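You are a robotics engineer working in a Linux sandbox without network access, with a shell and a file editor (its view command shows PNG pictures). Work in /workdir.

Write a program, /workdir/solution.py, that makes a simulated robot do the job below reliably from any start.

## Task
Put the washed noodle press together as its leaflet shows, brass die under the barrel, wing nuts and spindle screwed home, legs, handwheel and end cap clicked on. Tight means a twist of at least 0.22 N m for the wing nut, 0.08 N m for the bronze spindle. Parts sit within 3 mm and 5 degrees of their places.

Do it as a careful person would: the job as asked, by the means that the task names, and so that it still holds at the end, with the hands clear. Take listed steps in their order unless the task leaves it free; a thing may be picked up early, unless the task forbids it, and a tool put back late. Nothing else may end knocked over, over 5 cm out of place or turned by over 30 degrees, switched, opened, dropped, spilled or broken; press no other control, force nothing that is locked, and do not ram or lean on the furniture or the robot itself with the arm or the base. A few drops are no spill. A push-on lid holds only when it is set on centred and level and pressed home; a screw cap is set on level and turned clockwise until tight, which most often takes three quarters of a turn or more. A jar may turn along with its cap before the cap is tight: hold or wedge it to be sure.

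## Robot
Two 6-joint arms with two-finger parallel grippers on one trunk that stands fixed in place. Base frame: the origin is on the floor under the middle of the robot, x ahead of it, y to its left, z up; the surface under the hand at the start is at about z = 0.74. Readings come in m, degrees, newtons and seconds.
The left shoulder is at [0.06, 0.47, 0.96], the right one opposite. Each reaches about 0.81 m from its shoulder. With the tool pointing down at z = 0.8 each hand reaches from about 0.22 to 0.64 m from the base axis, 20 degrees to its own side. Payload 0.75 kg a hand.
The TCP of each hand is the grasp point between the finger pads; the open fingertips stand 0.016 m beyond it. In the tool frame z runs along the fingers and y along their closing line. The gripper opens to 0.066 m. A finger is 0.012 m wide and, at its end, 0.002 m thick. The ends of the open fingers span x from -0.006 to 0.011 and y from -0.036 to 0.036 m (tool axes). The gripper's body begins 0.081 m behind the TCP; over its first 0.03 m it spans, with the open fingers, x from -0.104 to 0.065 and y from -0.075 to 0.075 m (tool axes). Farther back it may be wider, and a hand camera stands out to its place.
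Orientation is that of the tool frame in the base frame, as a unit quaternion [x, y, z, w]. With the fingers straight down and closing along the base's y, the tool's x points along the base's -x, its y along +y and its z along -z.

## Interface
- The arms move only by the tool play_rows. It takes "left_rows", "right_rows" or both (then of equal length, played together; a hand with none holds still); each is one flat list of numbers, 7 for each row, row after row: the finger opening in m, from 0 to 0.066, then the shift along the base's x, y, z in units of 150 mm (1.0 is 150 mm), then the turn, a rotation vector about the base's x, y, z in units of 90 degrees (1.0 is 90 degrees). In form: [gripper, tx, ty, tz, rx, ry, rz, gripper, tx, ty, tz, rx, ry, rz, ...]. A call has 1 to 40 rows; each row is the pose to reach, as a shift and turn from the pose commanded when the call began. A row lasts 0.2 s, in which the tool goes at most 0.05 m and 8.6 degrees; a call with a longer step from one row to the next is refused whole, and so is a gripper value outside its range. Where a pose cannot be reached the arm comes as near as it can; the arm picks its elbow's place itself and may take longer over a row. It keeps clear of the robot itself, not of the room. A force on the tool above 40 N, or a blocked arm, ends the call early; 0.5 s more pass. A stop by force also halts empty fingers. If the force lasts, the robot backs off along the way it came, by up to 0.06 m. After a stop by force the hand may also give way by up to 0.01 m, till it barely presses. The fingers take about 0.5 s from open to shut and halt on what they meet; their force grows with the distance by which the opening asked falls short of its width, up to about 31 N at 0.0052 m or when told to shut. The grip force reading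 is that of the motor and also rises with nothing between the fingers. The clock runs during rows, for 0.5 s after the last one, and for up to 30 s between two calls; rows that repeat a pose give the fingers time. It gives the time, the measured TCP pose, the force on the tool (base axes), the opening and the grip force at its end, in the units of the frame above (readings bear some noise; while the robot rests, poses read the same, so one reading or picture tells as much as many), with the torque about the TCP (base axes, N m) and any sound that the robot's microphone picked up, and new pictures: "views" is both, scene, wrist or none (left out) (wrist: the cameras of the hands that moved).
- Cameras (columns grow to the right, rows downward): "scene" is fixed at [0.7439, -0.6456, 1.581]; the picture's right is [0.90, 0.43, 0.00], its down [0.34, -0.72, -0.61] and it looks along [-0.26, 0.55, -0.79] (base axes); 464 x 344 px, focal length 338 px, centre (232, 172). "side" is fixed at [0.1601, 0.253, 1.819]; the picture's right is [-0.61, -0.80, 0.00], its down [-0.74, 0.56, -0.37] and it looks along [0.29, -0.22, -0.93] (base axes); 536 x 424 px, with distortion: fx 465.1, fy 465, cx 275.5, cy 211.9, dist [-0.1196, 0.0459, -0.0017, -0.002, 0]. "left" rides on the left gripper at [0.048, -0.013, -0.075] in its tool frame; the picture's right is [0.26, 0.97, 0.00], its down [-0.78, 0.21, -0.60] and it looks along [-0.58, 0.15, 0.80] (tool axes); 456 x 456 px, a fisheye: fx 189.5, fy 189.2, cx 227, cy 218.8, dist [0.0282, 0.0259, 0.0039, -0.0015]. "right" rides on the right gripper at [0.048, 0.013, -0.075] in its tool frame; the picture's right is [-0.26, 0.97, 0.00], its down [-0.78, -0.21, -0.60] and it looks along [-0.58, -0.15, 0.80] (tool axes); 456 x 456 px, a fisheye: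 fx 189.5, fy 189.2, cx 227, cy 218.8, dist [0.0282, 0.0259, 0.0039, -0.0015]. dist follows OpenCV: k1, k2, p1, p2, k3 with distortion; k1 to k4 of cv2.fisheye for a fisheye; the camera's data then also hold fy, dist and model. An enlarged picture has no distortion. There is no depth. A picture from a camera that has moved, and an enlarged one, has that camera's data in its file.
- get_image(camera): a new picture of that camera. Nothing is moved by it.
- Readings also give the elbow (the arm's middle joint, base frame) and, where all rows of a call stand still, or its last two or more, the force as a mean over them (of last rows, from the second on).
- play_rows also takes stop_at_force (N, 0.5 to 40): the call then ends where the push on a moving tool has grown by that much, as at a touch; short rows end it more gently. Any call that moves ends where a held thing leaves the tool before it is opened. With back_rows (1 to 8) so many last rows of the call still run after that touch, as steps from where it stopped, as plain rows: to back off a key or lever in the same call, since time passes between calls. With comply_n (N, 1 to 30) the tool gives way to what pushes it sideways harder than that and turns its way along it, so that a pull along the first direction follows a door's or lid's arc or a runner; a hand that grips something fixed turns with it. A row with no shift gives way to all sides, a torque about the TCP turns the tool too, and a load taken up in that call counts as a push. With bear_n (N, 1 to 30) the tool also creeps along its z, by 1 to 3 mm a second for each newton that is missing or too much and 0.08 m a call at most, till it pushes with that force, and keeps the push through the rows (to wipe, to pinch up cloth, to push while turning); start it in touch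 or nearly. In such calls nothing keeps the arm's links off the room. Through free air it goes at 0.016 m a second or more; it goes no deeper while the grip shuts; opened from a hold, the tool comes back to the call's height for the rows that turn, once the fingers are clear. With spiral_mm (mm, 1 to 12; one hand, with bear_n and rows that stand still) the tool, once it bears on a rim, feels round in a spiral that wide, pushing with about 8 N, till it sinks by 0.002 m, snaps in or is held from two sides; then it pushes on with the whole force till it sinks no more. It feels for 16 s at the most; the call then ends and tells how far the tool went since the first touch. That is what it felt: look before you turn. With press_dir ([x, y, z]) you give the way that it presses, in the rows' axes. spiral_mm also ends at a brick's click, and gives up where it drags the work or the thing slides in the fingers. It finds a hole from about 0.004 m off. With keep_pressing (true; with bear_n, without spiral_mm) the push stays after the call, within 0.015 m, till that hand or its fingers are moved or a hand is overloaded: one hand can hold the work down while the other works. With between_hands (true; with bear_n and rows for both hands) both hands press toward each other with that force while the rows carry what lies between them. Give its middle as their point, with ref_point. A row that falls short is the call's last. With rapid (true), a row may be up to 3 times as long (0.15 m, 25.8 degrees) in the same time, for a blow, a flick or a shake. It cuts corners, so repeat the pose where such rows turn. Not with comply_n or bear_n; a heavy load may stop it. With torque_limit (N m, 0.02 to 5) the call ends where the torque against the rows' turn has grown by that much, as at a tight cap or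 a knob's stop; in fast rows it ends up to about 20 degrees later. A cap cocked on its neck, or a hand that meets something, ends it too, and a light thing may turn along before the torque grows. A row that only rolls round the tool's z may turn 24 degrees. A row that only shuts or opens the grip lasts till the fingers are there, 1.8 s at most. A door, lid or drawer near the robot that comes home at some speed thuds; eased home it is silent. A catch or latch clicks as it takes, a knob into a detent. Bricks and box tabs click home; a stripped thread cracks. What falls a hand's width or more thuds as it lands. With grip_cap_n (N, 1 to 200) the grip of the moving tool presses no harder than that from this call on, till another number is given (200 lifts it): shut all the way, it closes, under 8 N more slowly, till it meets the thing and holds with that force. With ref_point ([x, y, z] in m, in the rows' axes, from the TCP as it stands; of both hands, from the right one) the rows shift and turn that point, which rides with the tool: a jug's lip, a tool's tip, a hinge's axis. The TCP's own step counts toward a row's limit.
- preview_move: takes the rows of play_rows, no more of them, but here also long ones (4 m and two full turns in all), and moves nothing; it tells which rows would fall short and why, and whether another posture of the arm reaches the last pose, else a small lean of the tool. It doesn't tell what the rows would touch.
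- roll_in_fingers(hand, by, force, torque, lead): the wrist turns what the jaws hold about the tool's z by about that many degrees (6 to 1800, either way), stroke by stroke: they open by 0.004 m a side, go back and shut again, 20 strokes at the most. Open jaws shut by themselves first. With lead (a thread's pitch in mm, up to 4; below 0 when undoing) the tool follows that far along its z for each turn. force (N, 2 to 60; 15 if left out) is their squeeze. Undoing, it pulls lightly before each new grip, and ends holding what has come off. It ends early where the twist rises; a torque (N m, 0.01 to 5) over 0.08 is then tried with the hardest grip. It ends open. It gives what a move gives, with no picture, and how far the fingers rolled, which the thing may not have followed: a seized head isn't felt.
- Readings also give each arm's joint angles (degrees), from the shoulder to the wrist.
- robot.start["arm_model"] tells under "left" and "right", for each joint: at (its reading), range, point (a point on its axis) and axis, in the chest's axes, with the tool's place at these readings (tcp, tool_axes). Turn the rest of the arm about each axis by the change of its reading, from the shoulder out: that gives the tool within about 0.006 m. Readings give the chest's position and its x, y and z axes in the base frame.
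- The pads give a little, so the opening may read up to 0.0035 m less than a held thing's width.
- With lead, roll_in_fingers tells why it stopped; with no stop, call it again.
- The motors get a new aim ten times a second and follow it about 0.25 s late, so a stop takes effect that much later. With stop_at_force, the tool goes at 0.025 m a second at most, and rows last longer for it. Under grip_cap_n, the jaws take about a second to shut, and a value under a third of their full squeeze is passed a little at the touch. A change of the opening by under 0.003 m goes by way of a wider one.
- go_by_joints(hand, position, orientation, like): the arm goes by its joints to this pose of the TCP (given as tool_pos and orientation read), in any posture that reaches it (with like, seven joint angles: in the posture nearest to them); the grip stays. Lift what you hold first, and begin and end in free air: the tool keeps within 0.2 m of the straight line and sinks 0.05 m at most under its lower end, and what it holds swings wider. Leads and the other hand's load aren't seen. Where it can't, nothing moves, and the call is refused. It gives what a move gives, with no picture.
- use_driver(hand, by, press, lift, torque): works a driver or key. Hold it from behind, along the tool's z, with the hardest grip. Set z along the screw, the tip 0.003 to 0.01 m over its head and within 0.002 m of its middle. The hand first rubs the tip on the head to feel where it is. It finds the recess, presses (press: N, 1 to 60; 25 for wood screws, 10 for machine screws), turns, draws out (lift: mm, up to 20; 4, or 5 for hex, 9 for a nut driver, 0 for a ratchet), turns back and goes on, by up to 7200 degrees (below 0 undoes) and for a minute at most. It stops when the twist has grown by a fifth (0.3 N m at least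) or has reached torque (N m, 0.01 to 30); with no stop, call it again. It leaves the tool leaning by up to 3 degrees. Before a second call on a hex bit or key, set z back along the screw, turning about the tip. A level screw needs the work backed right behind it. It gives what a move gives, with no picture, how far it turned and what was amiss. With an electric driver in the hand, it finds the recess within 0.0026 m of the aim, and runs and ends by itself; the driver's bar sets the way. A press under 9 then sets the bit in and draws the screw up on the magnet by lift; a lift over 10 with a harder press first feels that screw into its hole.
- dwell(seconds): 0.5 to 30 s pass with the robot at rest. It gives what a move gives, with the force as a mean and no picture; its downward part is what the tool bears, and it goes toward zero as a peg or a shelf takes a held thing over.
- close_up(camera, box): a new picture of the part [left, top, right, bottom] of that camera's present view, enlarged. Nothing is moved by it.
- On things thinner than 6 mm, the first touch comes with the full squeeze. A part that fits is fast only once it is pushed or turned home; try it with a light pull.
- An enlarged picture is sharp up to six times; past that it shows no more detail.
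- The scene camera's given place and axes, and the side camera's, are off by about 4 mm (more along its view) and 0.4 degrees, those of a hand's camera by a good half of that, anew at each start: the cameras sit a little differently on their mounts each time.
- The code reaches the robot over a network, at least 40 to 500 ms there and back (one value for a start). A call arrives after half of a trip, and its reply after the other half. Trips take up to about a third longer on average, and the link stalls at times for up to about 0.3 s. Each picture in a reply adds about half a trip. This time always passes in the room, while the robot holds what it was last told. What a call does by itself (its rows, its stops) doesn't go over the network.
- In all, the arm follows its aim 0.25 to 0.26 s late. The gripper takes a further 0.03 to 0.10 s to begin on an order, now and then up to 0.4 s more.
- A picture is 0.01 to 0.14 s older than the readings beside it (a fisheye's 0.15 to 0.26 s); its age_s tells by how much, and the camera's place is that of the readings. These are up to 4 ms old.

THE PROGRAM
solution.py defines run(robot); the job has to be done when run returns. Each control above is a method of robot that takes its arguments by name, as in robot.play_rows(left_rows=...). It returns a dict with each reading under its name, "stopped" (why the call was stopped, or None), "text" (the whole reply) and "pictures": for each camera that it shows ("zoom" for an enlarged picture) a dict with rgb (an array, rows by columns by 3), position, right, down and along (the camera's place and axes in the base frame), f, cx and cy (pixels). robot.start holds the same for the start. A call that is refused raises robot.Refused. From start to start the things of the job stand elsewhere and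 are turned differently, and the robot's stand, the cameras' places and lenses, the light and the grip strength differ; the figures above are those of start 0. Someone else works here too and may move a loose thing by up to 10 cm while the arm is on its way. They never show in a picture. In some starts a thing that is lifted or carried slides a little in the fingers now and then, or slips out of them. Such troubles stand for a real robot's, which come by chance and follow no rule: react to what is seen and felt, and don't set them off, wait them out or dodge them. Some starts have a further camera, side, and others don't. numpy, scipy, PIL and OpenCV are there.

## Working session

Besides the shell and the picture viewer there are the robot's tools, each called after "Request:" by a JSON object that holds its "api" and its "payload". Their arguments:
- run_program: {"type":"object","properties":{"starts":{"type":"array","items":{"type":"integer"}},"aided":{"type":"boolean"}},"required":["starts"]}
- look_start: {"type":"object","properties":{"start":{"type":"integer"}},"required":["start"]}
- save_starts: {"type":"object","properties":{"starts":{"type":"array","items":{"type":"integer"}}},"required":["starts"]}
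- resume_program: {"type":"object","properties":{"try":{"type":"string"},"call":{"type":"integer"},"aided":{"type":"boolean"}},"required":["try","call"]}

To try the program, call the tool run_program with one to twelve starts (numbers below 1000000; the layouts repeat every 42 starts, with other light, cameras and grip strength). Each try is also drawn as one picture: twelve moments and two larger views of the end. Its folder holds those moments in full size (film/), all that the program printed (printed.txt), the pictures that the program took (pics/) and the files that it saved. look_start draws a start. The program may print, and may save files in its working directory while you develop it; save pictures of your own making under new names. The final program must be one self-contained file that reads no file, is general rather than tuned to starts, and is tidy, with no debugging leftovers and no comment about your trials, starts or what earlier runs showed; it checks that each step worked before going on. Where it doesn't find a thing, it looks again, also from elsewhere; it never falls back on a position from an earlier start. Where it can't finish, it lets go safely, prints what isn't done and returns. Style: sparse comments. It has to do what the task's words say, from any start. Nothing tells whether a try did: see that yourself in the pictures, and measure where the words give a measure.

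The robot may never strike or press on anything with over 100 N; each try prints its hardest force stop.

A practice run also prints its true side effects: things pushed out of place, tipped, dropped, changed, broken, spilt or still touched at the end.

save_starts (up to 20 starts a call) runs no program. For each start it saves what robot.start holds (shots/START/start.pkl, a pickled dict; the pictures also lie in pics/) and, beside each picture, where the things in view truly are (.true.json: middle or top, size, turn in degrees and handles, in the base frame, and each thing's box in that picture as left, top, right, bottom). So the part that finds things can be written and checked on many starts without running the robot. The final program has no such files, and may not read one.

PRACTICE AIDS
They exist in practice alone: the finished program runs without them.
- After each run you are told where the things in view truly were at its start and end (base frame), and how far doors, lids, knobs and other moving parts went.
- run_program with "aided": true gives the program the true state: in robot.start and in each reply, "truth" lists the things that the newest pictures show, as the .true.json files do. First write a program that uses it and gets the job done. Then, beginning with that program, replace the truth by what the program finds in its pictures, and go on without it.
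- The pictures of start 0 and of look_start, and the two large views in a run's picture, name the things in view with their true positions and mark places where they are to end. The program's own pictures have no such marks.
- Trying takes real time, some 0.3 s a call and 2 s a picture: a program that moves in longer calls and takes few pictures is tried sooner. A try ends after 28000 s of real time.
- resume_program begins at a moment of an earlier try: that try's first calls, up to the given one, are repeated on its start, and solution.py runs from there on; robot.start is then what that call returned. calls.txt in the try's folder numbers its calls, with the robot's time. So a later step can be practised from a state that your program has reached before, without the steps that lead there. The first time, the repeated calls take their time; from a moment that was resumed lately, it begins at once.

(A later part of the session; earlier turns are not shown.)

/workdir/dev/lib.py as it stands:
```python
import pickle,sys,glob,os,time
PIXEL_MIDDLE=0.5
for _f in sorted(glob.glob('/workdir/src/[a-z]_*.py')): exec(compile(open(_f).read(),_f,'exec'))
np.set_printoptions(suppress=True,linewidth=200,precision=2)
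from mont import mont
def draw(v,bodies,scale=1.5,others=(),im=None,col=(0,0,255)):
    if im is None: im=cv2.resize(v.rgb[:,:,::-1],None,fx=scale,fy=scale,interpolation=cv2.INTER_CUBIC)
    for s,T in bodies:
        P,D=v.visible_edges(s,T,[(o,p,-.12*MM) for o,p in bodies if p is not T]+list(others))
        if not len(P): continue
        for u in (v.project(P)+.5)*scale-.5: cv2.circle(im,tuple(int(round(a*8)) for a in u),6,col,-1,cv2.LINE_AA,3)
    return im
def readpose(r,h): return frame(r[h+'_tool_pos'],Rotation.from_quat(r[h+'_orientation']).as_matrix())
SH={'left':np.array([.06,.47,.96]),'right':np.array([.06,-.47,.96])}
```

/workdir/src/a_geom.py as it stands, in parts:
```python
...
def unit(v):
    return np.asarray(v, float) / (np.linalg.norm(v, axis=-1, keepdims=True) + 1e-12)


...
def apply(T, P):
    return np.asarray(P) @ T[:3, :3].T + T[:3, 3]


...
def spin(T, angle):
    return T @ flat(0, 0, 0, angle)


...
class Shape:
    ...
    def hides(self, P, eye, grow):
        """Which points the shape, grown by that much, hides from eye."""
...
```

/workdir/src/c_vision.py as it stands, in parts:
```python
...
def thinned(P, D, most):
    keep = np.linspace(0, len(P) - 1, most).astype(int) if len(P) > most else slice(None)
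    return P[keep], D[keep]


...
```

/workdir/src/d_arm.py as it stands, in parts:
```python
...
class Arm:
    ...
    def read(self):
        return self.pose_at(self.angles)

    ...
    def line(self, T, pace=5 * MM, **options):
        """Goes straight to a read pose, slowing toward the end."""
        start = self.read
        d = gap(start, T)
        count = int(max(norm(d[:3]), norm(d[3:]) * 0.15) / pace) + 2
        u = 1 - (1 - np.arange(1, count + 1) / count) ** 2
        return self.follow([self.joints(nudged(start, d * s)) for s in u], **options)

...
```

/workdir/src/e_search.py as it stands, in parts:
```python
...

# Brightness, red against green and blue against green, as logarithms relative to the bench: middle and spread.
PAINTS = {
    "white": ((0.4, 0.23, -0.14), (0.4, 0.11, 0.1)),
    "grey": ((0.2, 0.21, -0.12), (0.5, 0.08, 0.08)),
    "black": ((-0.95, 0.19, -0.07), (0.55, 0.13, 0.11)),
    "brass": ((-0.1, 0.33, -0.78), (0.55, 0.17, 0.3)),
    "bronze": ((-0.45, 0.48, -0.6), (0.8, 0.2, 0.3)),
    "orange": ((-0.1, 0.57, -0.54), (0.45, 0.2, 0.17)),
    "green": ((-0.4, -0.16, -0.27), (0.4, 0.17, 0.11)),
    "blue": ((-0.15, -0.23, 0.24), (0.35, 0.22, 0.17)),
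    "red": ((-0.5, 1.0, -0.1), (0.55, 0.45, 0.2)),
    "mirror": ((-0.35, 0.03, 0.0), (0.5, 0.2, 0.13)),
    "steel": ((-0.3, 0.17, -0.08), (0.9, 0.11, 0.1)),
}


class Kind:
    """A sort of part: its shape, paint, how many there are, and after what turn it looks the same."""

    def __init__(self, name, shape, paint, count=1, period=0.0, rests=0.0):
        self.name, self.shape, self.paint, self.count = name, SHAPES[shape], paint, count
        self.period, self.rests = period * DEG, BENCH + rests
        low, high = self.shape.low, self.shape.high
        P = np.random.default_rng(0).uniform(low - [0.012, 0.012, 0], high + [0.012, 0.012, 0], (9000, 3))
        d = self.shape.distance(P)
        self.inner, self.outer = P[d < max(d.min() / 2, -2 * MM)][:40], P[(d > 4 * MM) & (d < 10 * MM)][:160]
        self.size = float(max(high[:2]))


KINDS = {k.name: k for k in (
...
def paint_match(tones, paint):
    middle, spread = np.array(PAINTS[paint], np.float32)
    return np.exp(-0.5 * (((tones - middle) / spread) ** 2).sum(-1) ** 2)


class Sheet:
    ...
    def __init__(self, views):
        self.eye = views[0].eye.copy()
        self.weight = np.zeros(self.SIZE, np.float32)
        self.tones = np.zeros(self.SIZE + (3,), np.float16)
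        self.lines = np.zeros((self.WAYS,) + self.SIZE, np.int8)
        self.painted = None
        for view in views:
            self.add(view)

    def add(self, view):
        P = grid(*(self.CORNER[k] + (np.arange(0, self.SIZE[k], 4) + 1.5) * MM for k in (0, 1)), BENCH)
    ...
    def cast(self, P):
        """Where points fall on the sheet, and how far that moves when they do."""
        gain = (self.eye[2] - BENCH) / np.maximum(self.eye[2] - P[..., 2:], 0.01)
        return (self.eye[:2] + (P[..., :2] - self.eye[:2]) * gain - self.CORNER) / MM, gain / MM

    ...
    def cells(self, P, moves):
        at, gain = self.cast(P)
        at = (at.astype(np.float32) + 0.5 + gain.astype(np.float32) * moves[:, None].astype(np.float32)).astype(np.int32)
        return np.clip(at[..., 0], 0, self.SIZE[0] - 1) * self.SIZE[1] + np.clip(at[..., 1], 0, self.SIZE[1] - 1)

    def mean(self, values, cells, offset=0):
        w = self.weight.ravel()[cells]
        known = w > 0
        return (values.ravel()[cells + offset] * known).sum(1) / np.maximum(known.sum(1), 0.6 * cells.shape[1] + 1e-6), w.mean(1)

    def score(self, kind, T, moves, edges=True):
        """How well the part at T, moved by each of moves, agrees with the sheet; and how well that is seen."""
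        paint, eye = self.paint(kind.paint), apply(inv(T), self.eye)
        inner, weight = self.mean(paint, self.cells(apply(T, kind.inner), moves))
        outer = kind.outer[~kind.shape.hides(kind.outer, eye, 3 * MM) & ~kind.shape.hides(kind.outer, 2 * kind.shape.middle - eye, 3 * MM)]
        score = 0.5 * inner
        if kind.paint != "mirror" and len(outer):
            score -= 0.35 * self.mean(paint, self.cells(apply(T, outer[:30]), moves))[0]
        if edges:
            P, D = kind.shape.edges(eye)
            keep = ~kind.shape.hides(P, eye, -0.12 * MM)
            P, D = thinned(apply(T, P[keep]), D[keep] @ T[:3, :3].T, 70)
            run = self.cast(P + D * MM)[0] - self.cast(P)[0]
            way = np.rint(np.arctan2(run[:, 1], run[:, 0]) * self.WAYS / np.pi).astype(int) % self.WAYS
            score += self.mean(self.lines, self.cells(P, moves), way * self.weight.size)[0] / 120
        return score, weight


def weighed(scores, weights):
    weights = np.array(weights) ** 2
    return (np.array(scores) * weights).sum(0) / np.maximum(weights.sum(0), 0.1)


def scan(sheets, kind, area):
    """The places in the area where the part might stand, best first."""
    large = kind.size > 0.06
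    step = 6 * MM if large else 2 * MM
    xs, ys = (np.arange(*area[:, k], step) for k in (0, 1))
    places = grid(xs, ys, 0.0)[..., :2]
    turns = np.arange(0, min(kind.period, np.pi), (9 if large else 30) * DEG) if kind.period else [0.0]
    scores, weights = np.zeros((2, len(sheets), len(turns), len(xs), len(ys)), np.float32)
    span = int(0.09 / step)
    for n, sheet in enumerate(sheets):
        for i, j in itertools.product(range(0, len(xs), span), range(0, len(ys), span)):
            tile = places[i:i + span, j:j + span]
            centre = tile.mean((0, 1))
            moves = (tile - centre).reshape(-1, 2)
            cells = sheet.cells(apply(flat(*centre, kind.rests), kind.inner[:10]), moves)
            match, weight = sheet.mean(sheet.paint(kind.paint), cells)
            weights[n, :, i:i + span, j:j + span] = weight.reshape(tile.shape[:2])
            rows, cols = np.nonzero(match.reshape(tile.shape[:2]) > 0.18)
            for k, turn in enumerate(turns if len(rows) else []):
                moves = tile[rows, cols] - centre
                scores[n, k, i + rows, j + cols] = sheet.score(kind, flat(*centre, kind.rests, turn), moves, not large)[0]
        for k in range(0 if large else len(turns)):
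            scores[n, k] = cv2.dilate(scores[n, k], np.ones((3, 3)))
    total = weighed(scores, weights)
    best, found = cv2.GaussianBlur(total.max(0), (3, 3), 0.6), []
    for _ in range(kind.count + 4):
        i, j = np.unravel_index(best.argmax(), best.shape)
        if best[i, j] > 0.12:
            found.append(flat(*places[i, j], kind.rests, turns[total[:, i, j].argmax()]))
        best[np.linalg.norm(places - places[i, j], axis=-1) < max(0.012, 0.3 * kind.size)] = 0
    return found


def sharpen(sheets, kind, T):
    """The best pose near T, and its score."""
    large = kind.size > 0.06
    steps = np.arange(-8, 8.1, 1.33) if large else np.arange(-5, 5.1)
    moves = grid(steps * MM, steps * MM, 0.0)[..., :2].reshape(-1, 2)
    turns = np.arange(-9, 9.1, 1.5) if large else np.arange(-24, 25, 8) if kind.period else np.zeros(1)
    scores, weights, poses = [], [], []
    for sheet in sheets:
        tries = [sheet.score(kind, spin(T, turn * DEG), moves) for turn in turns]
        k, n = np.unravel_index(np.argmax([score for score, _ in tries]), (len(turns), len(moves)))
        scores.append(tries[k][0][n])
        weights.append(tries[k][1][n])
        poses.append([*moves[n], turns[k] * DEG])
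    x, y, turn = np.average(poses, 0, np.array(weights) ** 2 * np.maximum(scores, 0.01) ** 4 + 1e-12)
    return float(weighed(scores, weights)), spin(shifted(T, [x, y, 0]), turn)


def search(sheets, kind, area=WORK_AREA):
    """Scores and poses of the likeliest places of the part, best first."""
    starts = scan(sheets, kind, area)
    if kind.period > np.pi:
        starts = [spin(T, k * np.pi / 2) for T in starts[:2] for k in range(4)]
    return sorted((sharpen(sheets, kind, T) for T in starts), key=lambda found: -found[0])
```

View /tmp/m.png

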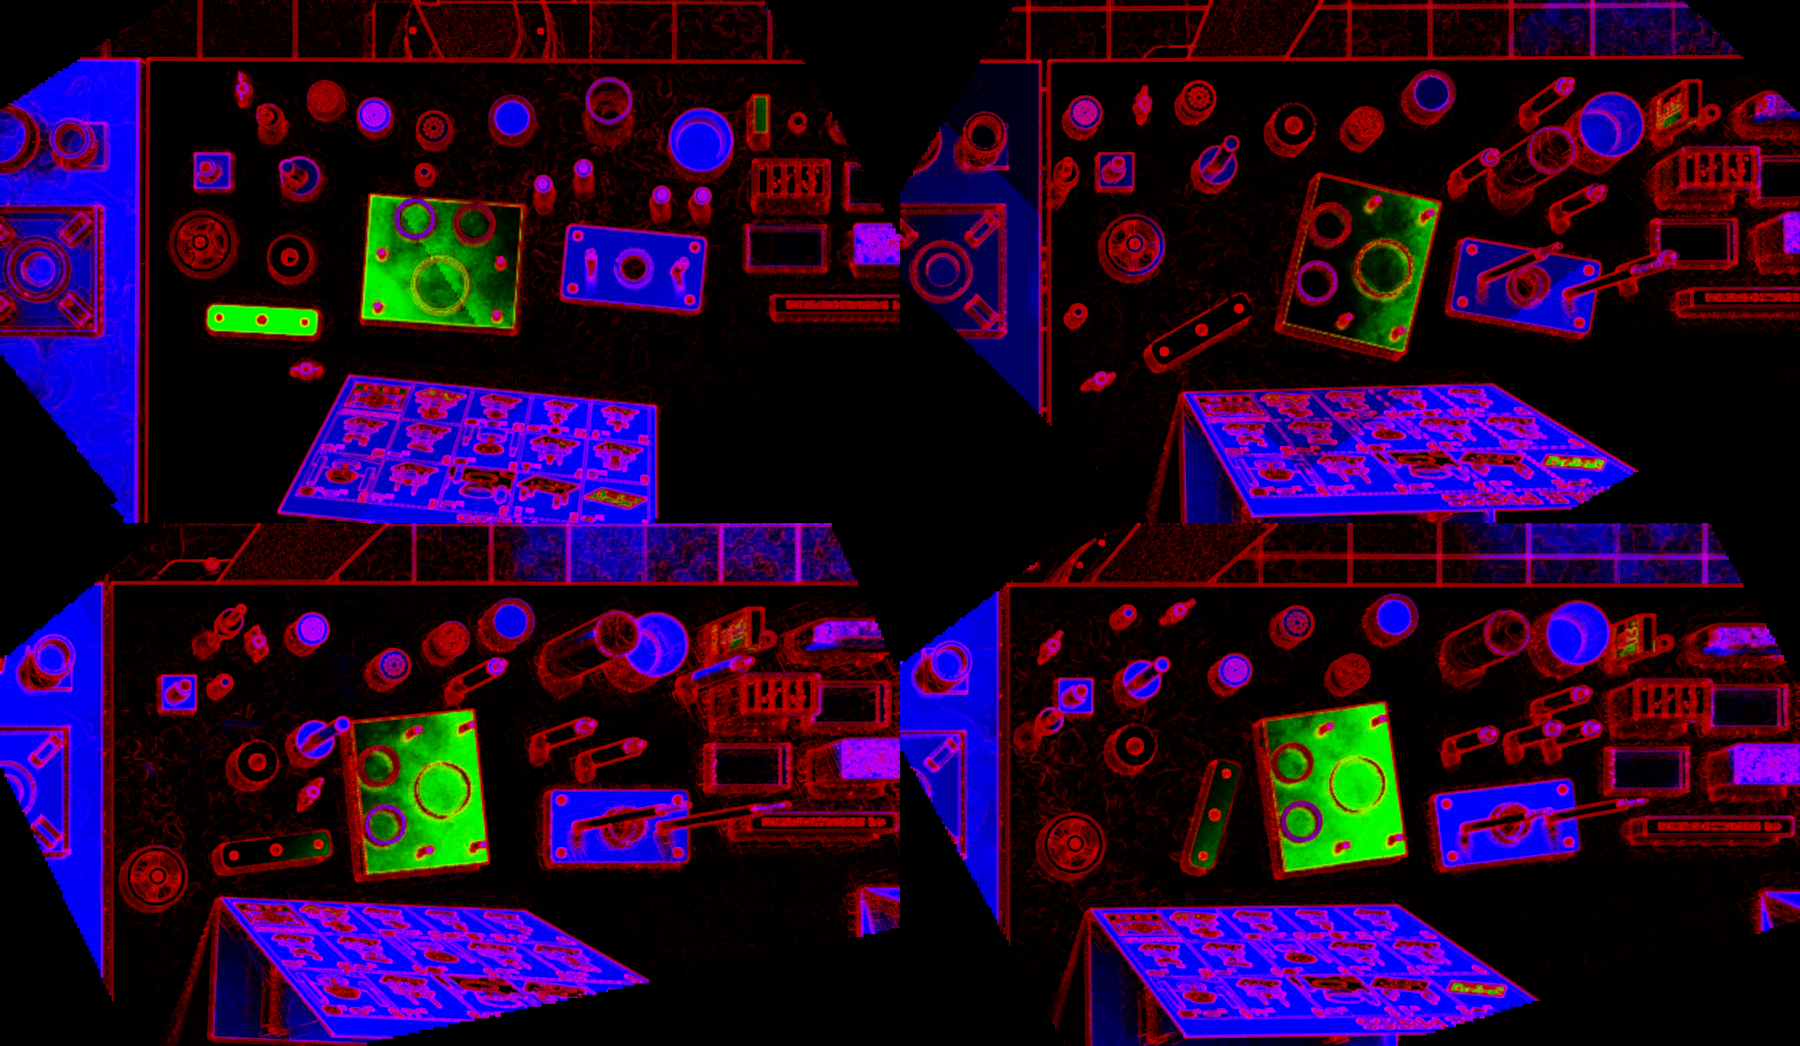

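```bash
cd /workdir; export OMP_NUM_THREADS=1; python3 - <<'E'
s=open('src/e_search.py').read()
a=s.index('# Brightness'); b=s.index('class Kind')
s=s[:a]+'''# Brightness, red against green and blue against green, as logarithms relative to the bench:
# the dull and the glossy look of each paint, and the spread about them.
PAINTS = {
    "white": ((0.15, 0.22, -0.14), (0.6, 0.25, -0.15), (0.3, 0.12, 0.11)),
    "grey": ((-0.1, 0.17, -0.1), (0.45, 0.24, -0.14), (0.35, 0.1, 0.09)),
    "black": ((-1.3, 0.18, -0.06), (-0.5, 0.2, -0.08), (0.4, 0.14, 0.11)),
    "brass": ((-0.4, 0.38, -0.95), (0.1, 0.28, -0.55), (0.45, 0.17, 0.22)),
    "bronze": ((-0.9, 0.5, -0.55), (0.1, 0.45, -0.65), (0.5, 0.22, 0.3)),
    "orange": ((-0.25, 0.65, -0.6), (0.05, 0.45, -0.47), (0.4, 0.18, 0.16)),
    "green": ((-0.55, -0.22, -0.31), (-0.1, 0.02, -0.16), (0.35, 0.12, 0.08)),
    "blue": ((-0.3, -0.36, 0.36), (0.05, -0.06, 0.14), (0.3, 0.15, 0.09)),
    "red": ((-0.8, 1.35, -0.05), (-0.1, 0.6, -0.12), (0.45, 0.25, 0.2)),
    "mirror": ((-0.6, -0.07, 0.05), (-0.1, 0.15, -0.07), (0.4, 0.15, 0.11)),
    "steel": ((-1.0, 0.15, -0.05), (0.4, 0.2, -0.11), (0.4, 0.12, 0.1)),
}


'''+s[b:]
s=s.replace('''    middle, spread = np.array(PAINTS[paint], np.float32)
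    return np.exp(-0.5 * (((tones - middle) / spread) ** 2).sum(-1) ** 2)
''','''    dull, glossy, spread = np.array(PAINTS[paint], np.float32)
    d, run = (tones - dull) / spread, (glossy - dull) / spread
    d -= np.clip(d @ run / (run @ run), 0, 1)[..., None] * run
    return np.exp(-0.5 * np.minimum(np.einsum("...i,...i", d, d), 6) ** 2)
''')
s=s.replace('''        for view in views:
            self.add(view)
''','''        for view in views:
            self.add(view)
        self.bands = np.array([cv2.blur(cv2.dilate(line.astype(np.int16), np.ones((7, 7))), (5, 5)) for line in self.lines], np.int8)
''')
a=s.index('    def score(self'); b=s.index('def weighed')
s=s[:a]+'''    def score(self, kind, T, moves, rough=False):
        """How well the part at T, moved by each of moves, agrees with the sheet; and how well that is seen."""
        shape, paint, eye = kind.shape, self.paint(kind.paint), apply(inv(T), self.eye)
        inner, weight = self.mean(paint, self.cells(apply(T, kind.inner), moves))
        beside = ~shape.hides(kind.outer + 0.3 * unit(kind.outer - eye), eye, 3 * MM)
        outer = self.mean(paint, self.cells(apply(T, kind.outer[beside][:30]), moves))[0] if beside.any() else 0
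        P, D = thinned(*shape.edges(eye), 150)
        keep = ~shape.hides(P, eye, -0.12 * MM)
        P, D = thinned(apply(T, P[keep]), D[keep] @ T[:3, :3].T, 90 if kind.large else 60)
        run = self.cast(P + D * MM)[0] - self.cast(P)[0]
        way = np.rint(np.arctan2(run[:, 1], run[:, 0]) * self.WAYS / np.pi).astype(int) % self.WAYS
        edges = self.mean(self.bands if rough else self.lines, self.cells(P, moves), way * self.weight.size)[0] / 120
        return edges + 0.5 * inner - (0.35 * outer if kind.paint != "mirror" else 0), weight


'''+s[b:]
s=s.replace('''        self.size = float(max(high[:2]))
''','''        self.size = float(max(high[:2]))
        self.large = self.size > 0.06
''')
s=s.replace("    large = kind.size > 0.06\n","    large = kind.large\n")
s=s.replace("(9 if large else 30)","(6 if large else 30)").replace("moves, not large)","moves, large)").replace("6 * MM if large","5 * MM if large")
s=s.replace('''    span = int(0.09 / step)
    for n, sheet in enumerate(sheets):
''','''    for n, sheet in enumerate(sheets):
        span = int(max((0.35 if large else 0.22) * (sheet.eye[2] - BENCH), 0.05) / step)
''')
s=s.replace("kind.inner[:10]), moves)","kind.inner[:10] * [0.3 if large else 1, 0.3 if large else 1, 1]), moves)").replace("> 0.18)","> 0.25)")
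s=s.replace('''        starts = [spin(T, k * np.pi / 2) for T in starts[:2] for k in range(4)]''','''        starts = [spin(T, k * np.pi) for T in starts[:3] for k in range(2)]''')
s=s.replace("for _ in range(kind.count + 4):","for _ in range(kind.count + (2 if large else 3)):")
s=s.replace("np.arange(-8, 8.1, 1.33) if large","np.arange(-8, 8.1, 1.33) if large").replace("np.arange(-9, 9.1, 1.5) if large","np.arange(-6, 6.1, 1.5) if large")
open('src/e_search.py','w').write(s)
E
cd dev; (python3 s4.py scene,side 0,1,2,3,5,7 > /tmp/a.txt 2>&1 &  python3 s4.py scene,side 9,12,14,15,17,18 >/tmp/b.txt 2>&1; wait); cat /tmp/a.txt /tmp/b.txt
```

```text
0 base [0.83, 0.58, 0.46] q 0.72 [-5.04 -1.12 -0.21] | 0 base [0.8, 0.49, 0.41] q 0.77 [-0.03 -4.2  -0.28] | t 4.5 5.7
   table 96 /42, yoke 107 /62, handwhe 82 /25, dish 90 /54, seal 81 /32, lid 76 /0, barrel 89 /0, piston 98 /63, brass d 97 /55, black d 102 /0, white d 95 /58, spindle 92 /42, holder 85 /51, leg 99 94 93 92 /62, end cap 89 /48, wing nu 85 85 /59
1 base [0.87, 0.57, 0.46] q 0.7 [-0.12 -2.58  0.13] | 1 base [0.87, 0.58, 0.48] q 0.73 [-4.05  1.4   0.05] | t 6.1 7.7
   table 95 /42, yoke 102 /55, handwhe 78 /0, dish 90 /50, seal 79 /31, lid 74 /0, barrel 88 /0, piston 89 /60, brass d 92 /57, black d 101 /0, white d 92 /54, spindle 82 /43, holder 82 /47, leg 95 90 88 85 /63, end cap 91 /58, wing nu 92 86 /61
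2 base [0.84, 0.57, 0.54] q 0.7 [11.83 -3.26  0.47] | 2 base [0.87, 0.56, 0.5] q 0.7 [-3.41  2.28  0.2 ] | t 4.8 8.9
   table 90 /41, yoke 104 /55, handwhe 63 /23, dish 93 /46, seal 77 /29, lid 93 /0, barrel 82 /58, piston 81 /66, brass d 78 /52, black d 101 /0, white d 95 /51, spindle 91 /52, holder 90 /45, leg 82 80 77 76 /66, end cap 94 /61, wing nu 93 89 /51
3 base [0.5, 0.49, 0.48] q 0.28 [-5.79 -7.35  8.81] | 3 base [0.9, 0.53, 0.53] q 0.68 [-3.45  5.19 -0.27] | t 5.1 8.0
   table 79!12mm /49, yoke 97!13mm /48, handwhe 83 /29, dish 58!16mm /42, seal 76!12mm /24, lid 90!13mm /0, barrel 87!16mm /57, piston 96!8mm /61, brass d 74!12mm /52, black d 105!11mm /0, white d 95!13mm /54, spindle 91 /59, holder 89 /45, leg 85!8mm 82!15mm 71!303mm 67!168mm /64, end cap 92 /49, wing nu 84 83 /57
5 base [0.86, 0.55, 0.52] q 0.71 [-4.59  5.92  0.31] | 5 base [0.86, 0.52, 0.49] q 0.77 [-0.36  4.57  0.42] | t 4.8 8.9
   table 93 /50, yoke 94 /51, handwhe 72 /0, dish 83 /47, seal 72 /0, lid 91 /0, barrel 92 /59, piston 86 /51, brass d 90 /0, black d 99 /0, white d 87 /60, spindle 91 /0, holder 74 /51, leg 98 96 95 95 /63, end cap 91 /49, wing nu 91 81 /56
7 base [0.8, 0.55, 0.46] q 0.69 [-3.7   5.06 -0.44] | 7 base [0.88, 0.57, 0.48] q 0.69 [ 2.95  4.61 -0.16] | t 6.1 8.4
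   table 93 /44, yoke 107 /58, handwhe 62 /20, dish 94 /49, seal 79 /33, lid 94 /0, barrel 88 /55, piston 82 /68, brass d 88 /59, black d 101 /0, white d 100 /57, spindle 97 /54, holder 92 /50, leg 90 90 89 86 /71, end cap 98 /56, wing nu 95 92 /64
9 base [0.79, 0.53, 0.52] q 0.64 [ 6.25 -1.77 -0.78] | 9 base [0.83, 0.55, 0.52] q 0.7 [-5.9   1.59 -0.38] | t 4.6 4.7
   table 85 /38, yoke 109 /55, handwhe 55 /23, dish 88 /0, seal 79 /20, lid 97 /0, barrel 88 /61, piston 83 /54, brass d 50!478mm /50, black d 75 /50, white d 80 /67, spindle 67 /50, holder 83 /62, leg 97 96 94 92 /69, end cap 86 /57, wing nu 98 86 /63
12 base [0.87, 0.6, 0.53] q 0.72 [-7.83 13.29  0.18] | 12 base [0.94, 0.59, 0.56] q 0.75 [-3.45 -0.32  0.23] | t 3.5 5.4
   table 95 /42, yoke 108 /60, handwhe 57 /24, dish 97 /51, seal 79 /31, lid 93 /0, barrel 94 /58, piston 82 /69, brass d 85 /59, black d 102 /0, white d 99 /58, spindle 91 /51, holder 94 /49, leg 95 91 86 85 /65, end cap 95 /56, wing nu 93 93 /60
14 base [0.83, 0.57, 0.51] q 0.69 [4.31 1.95 0.3 ] | 14 base [0.88, 0.56, 0.54] q 0.75 [ 5.18 -5.73  0.35] | t 3.6 7.3
   table 96 /44, yoke 107 /65, handwhe 49 /25, dish 90 /0, seal 71 /37, lid 93 /0, barrel 89 /60, piston 79 /62, brass d 78 /61, black d 102 /45, white d 97 /53, spindle 89 /58, holder 86 /47, leg 90 87 86 83 /65, end cap 94 /61, wing nu 86 71 /59
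15 base [0.49, 0.39, 0.38] q 0.23 [ 56.58  -4.92 179.5 ] | 15 base [0.86, 0.52, 0.5] q 0.74 [ 1.36 -0.65  0.32] | t 5.6 7.2
   table 43!494mm /42, yoke 81!383mm /61, handwhe 45 /19, dish 47!563mm /47, seal 44!251mm /0, lid 66!257mm /29, barrel 56!390mm /55, piston 63!382mm /47, brass d 53!286mm /0, black d 60!439mm /48, white d 56!358mm /53, spindle 65 /0, holder 62 /48, leg 71!331mm 70!321mm 65!384mm 60!316mm /59, end cap 67 /54, wing nu 69 58 /48
17 base [0.82, 0.55, 0.5] q 0.65 [-2.61 -4.75  0.18] | 17 base [0.87, 0.55, 0.54] q 0.68 [-4.02  3.91  0.3 ] | t 5.0 5.3
   table 92 /41, yoke 103 /56, handwhe 63 /0, dish 89 /45, seal 78 /31, lid 91 /0, barrel 86 /55, piston 87 /61, brass d 81 /59, black d 101 /0, white d 99 /63, spindle 92 /52, holder 93 /46, leg 89 89 88 86 /61, end cap 94 /52, wing nu 82 78 /60
18 base [0.82, 0.58, 0.56] q 0.67 [ 1.17 16.41  0.04] | 18 base [0.89, 0.57, 0.52] q 0.7 [-0.43 -1.14  0.39] | t 3.3 7.8
   table 84 /40, yoke 108 /65, handwhe 71 /0, dish 84 /49, seal 79 /32, lid 96 /0, barrel 93 /65, piston 91 /65, brass d 58!586mm /56, black d 79 /36, white d 99 /50, spindle 98 /55, holder 87 /47, leg 97 94 91 87 /0, end cap 90 /50, wing nu 91 91 /55
```

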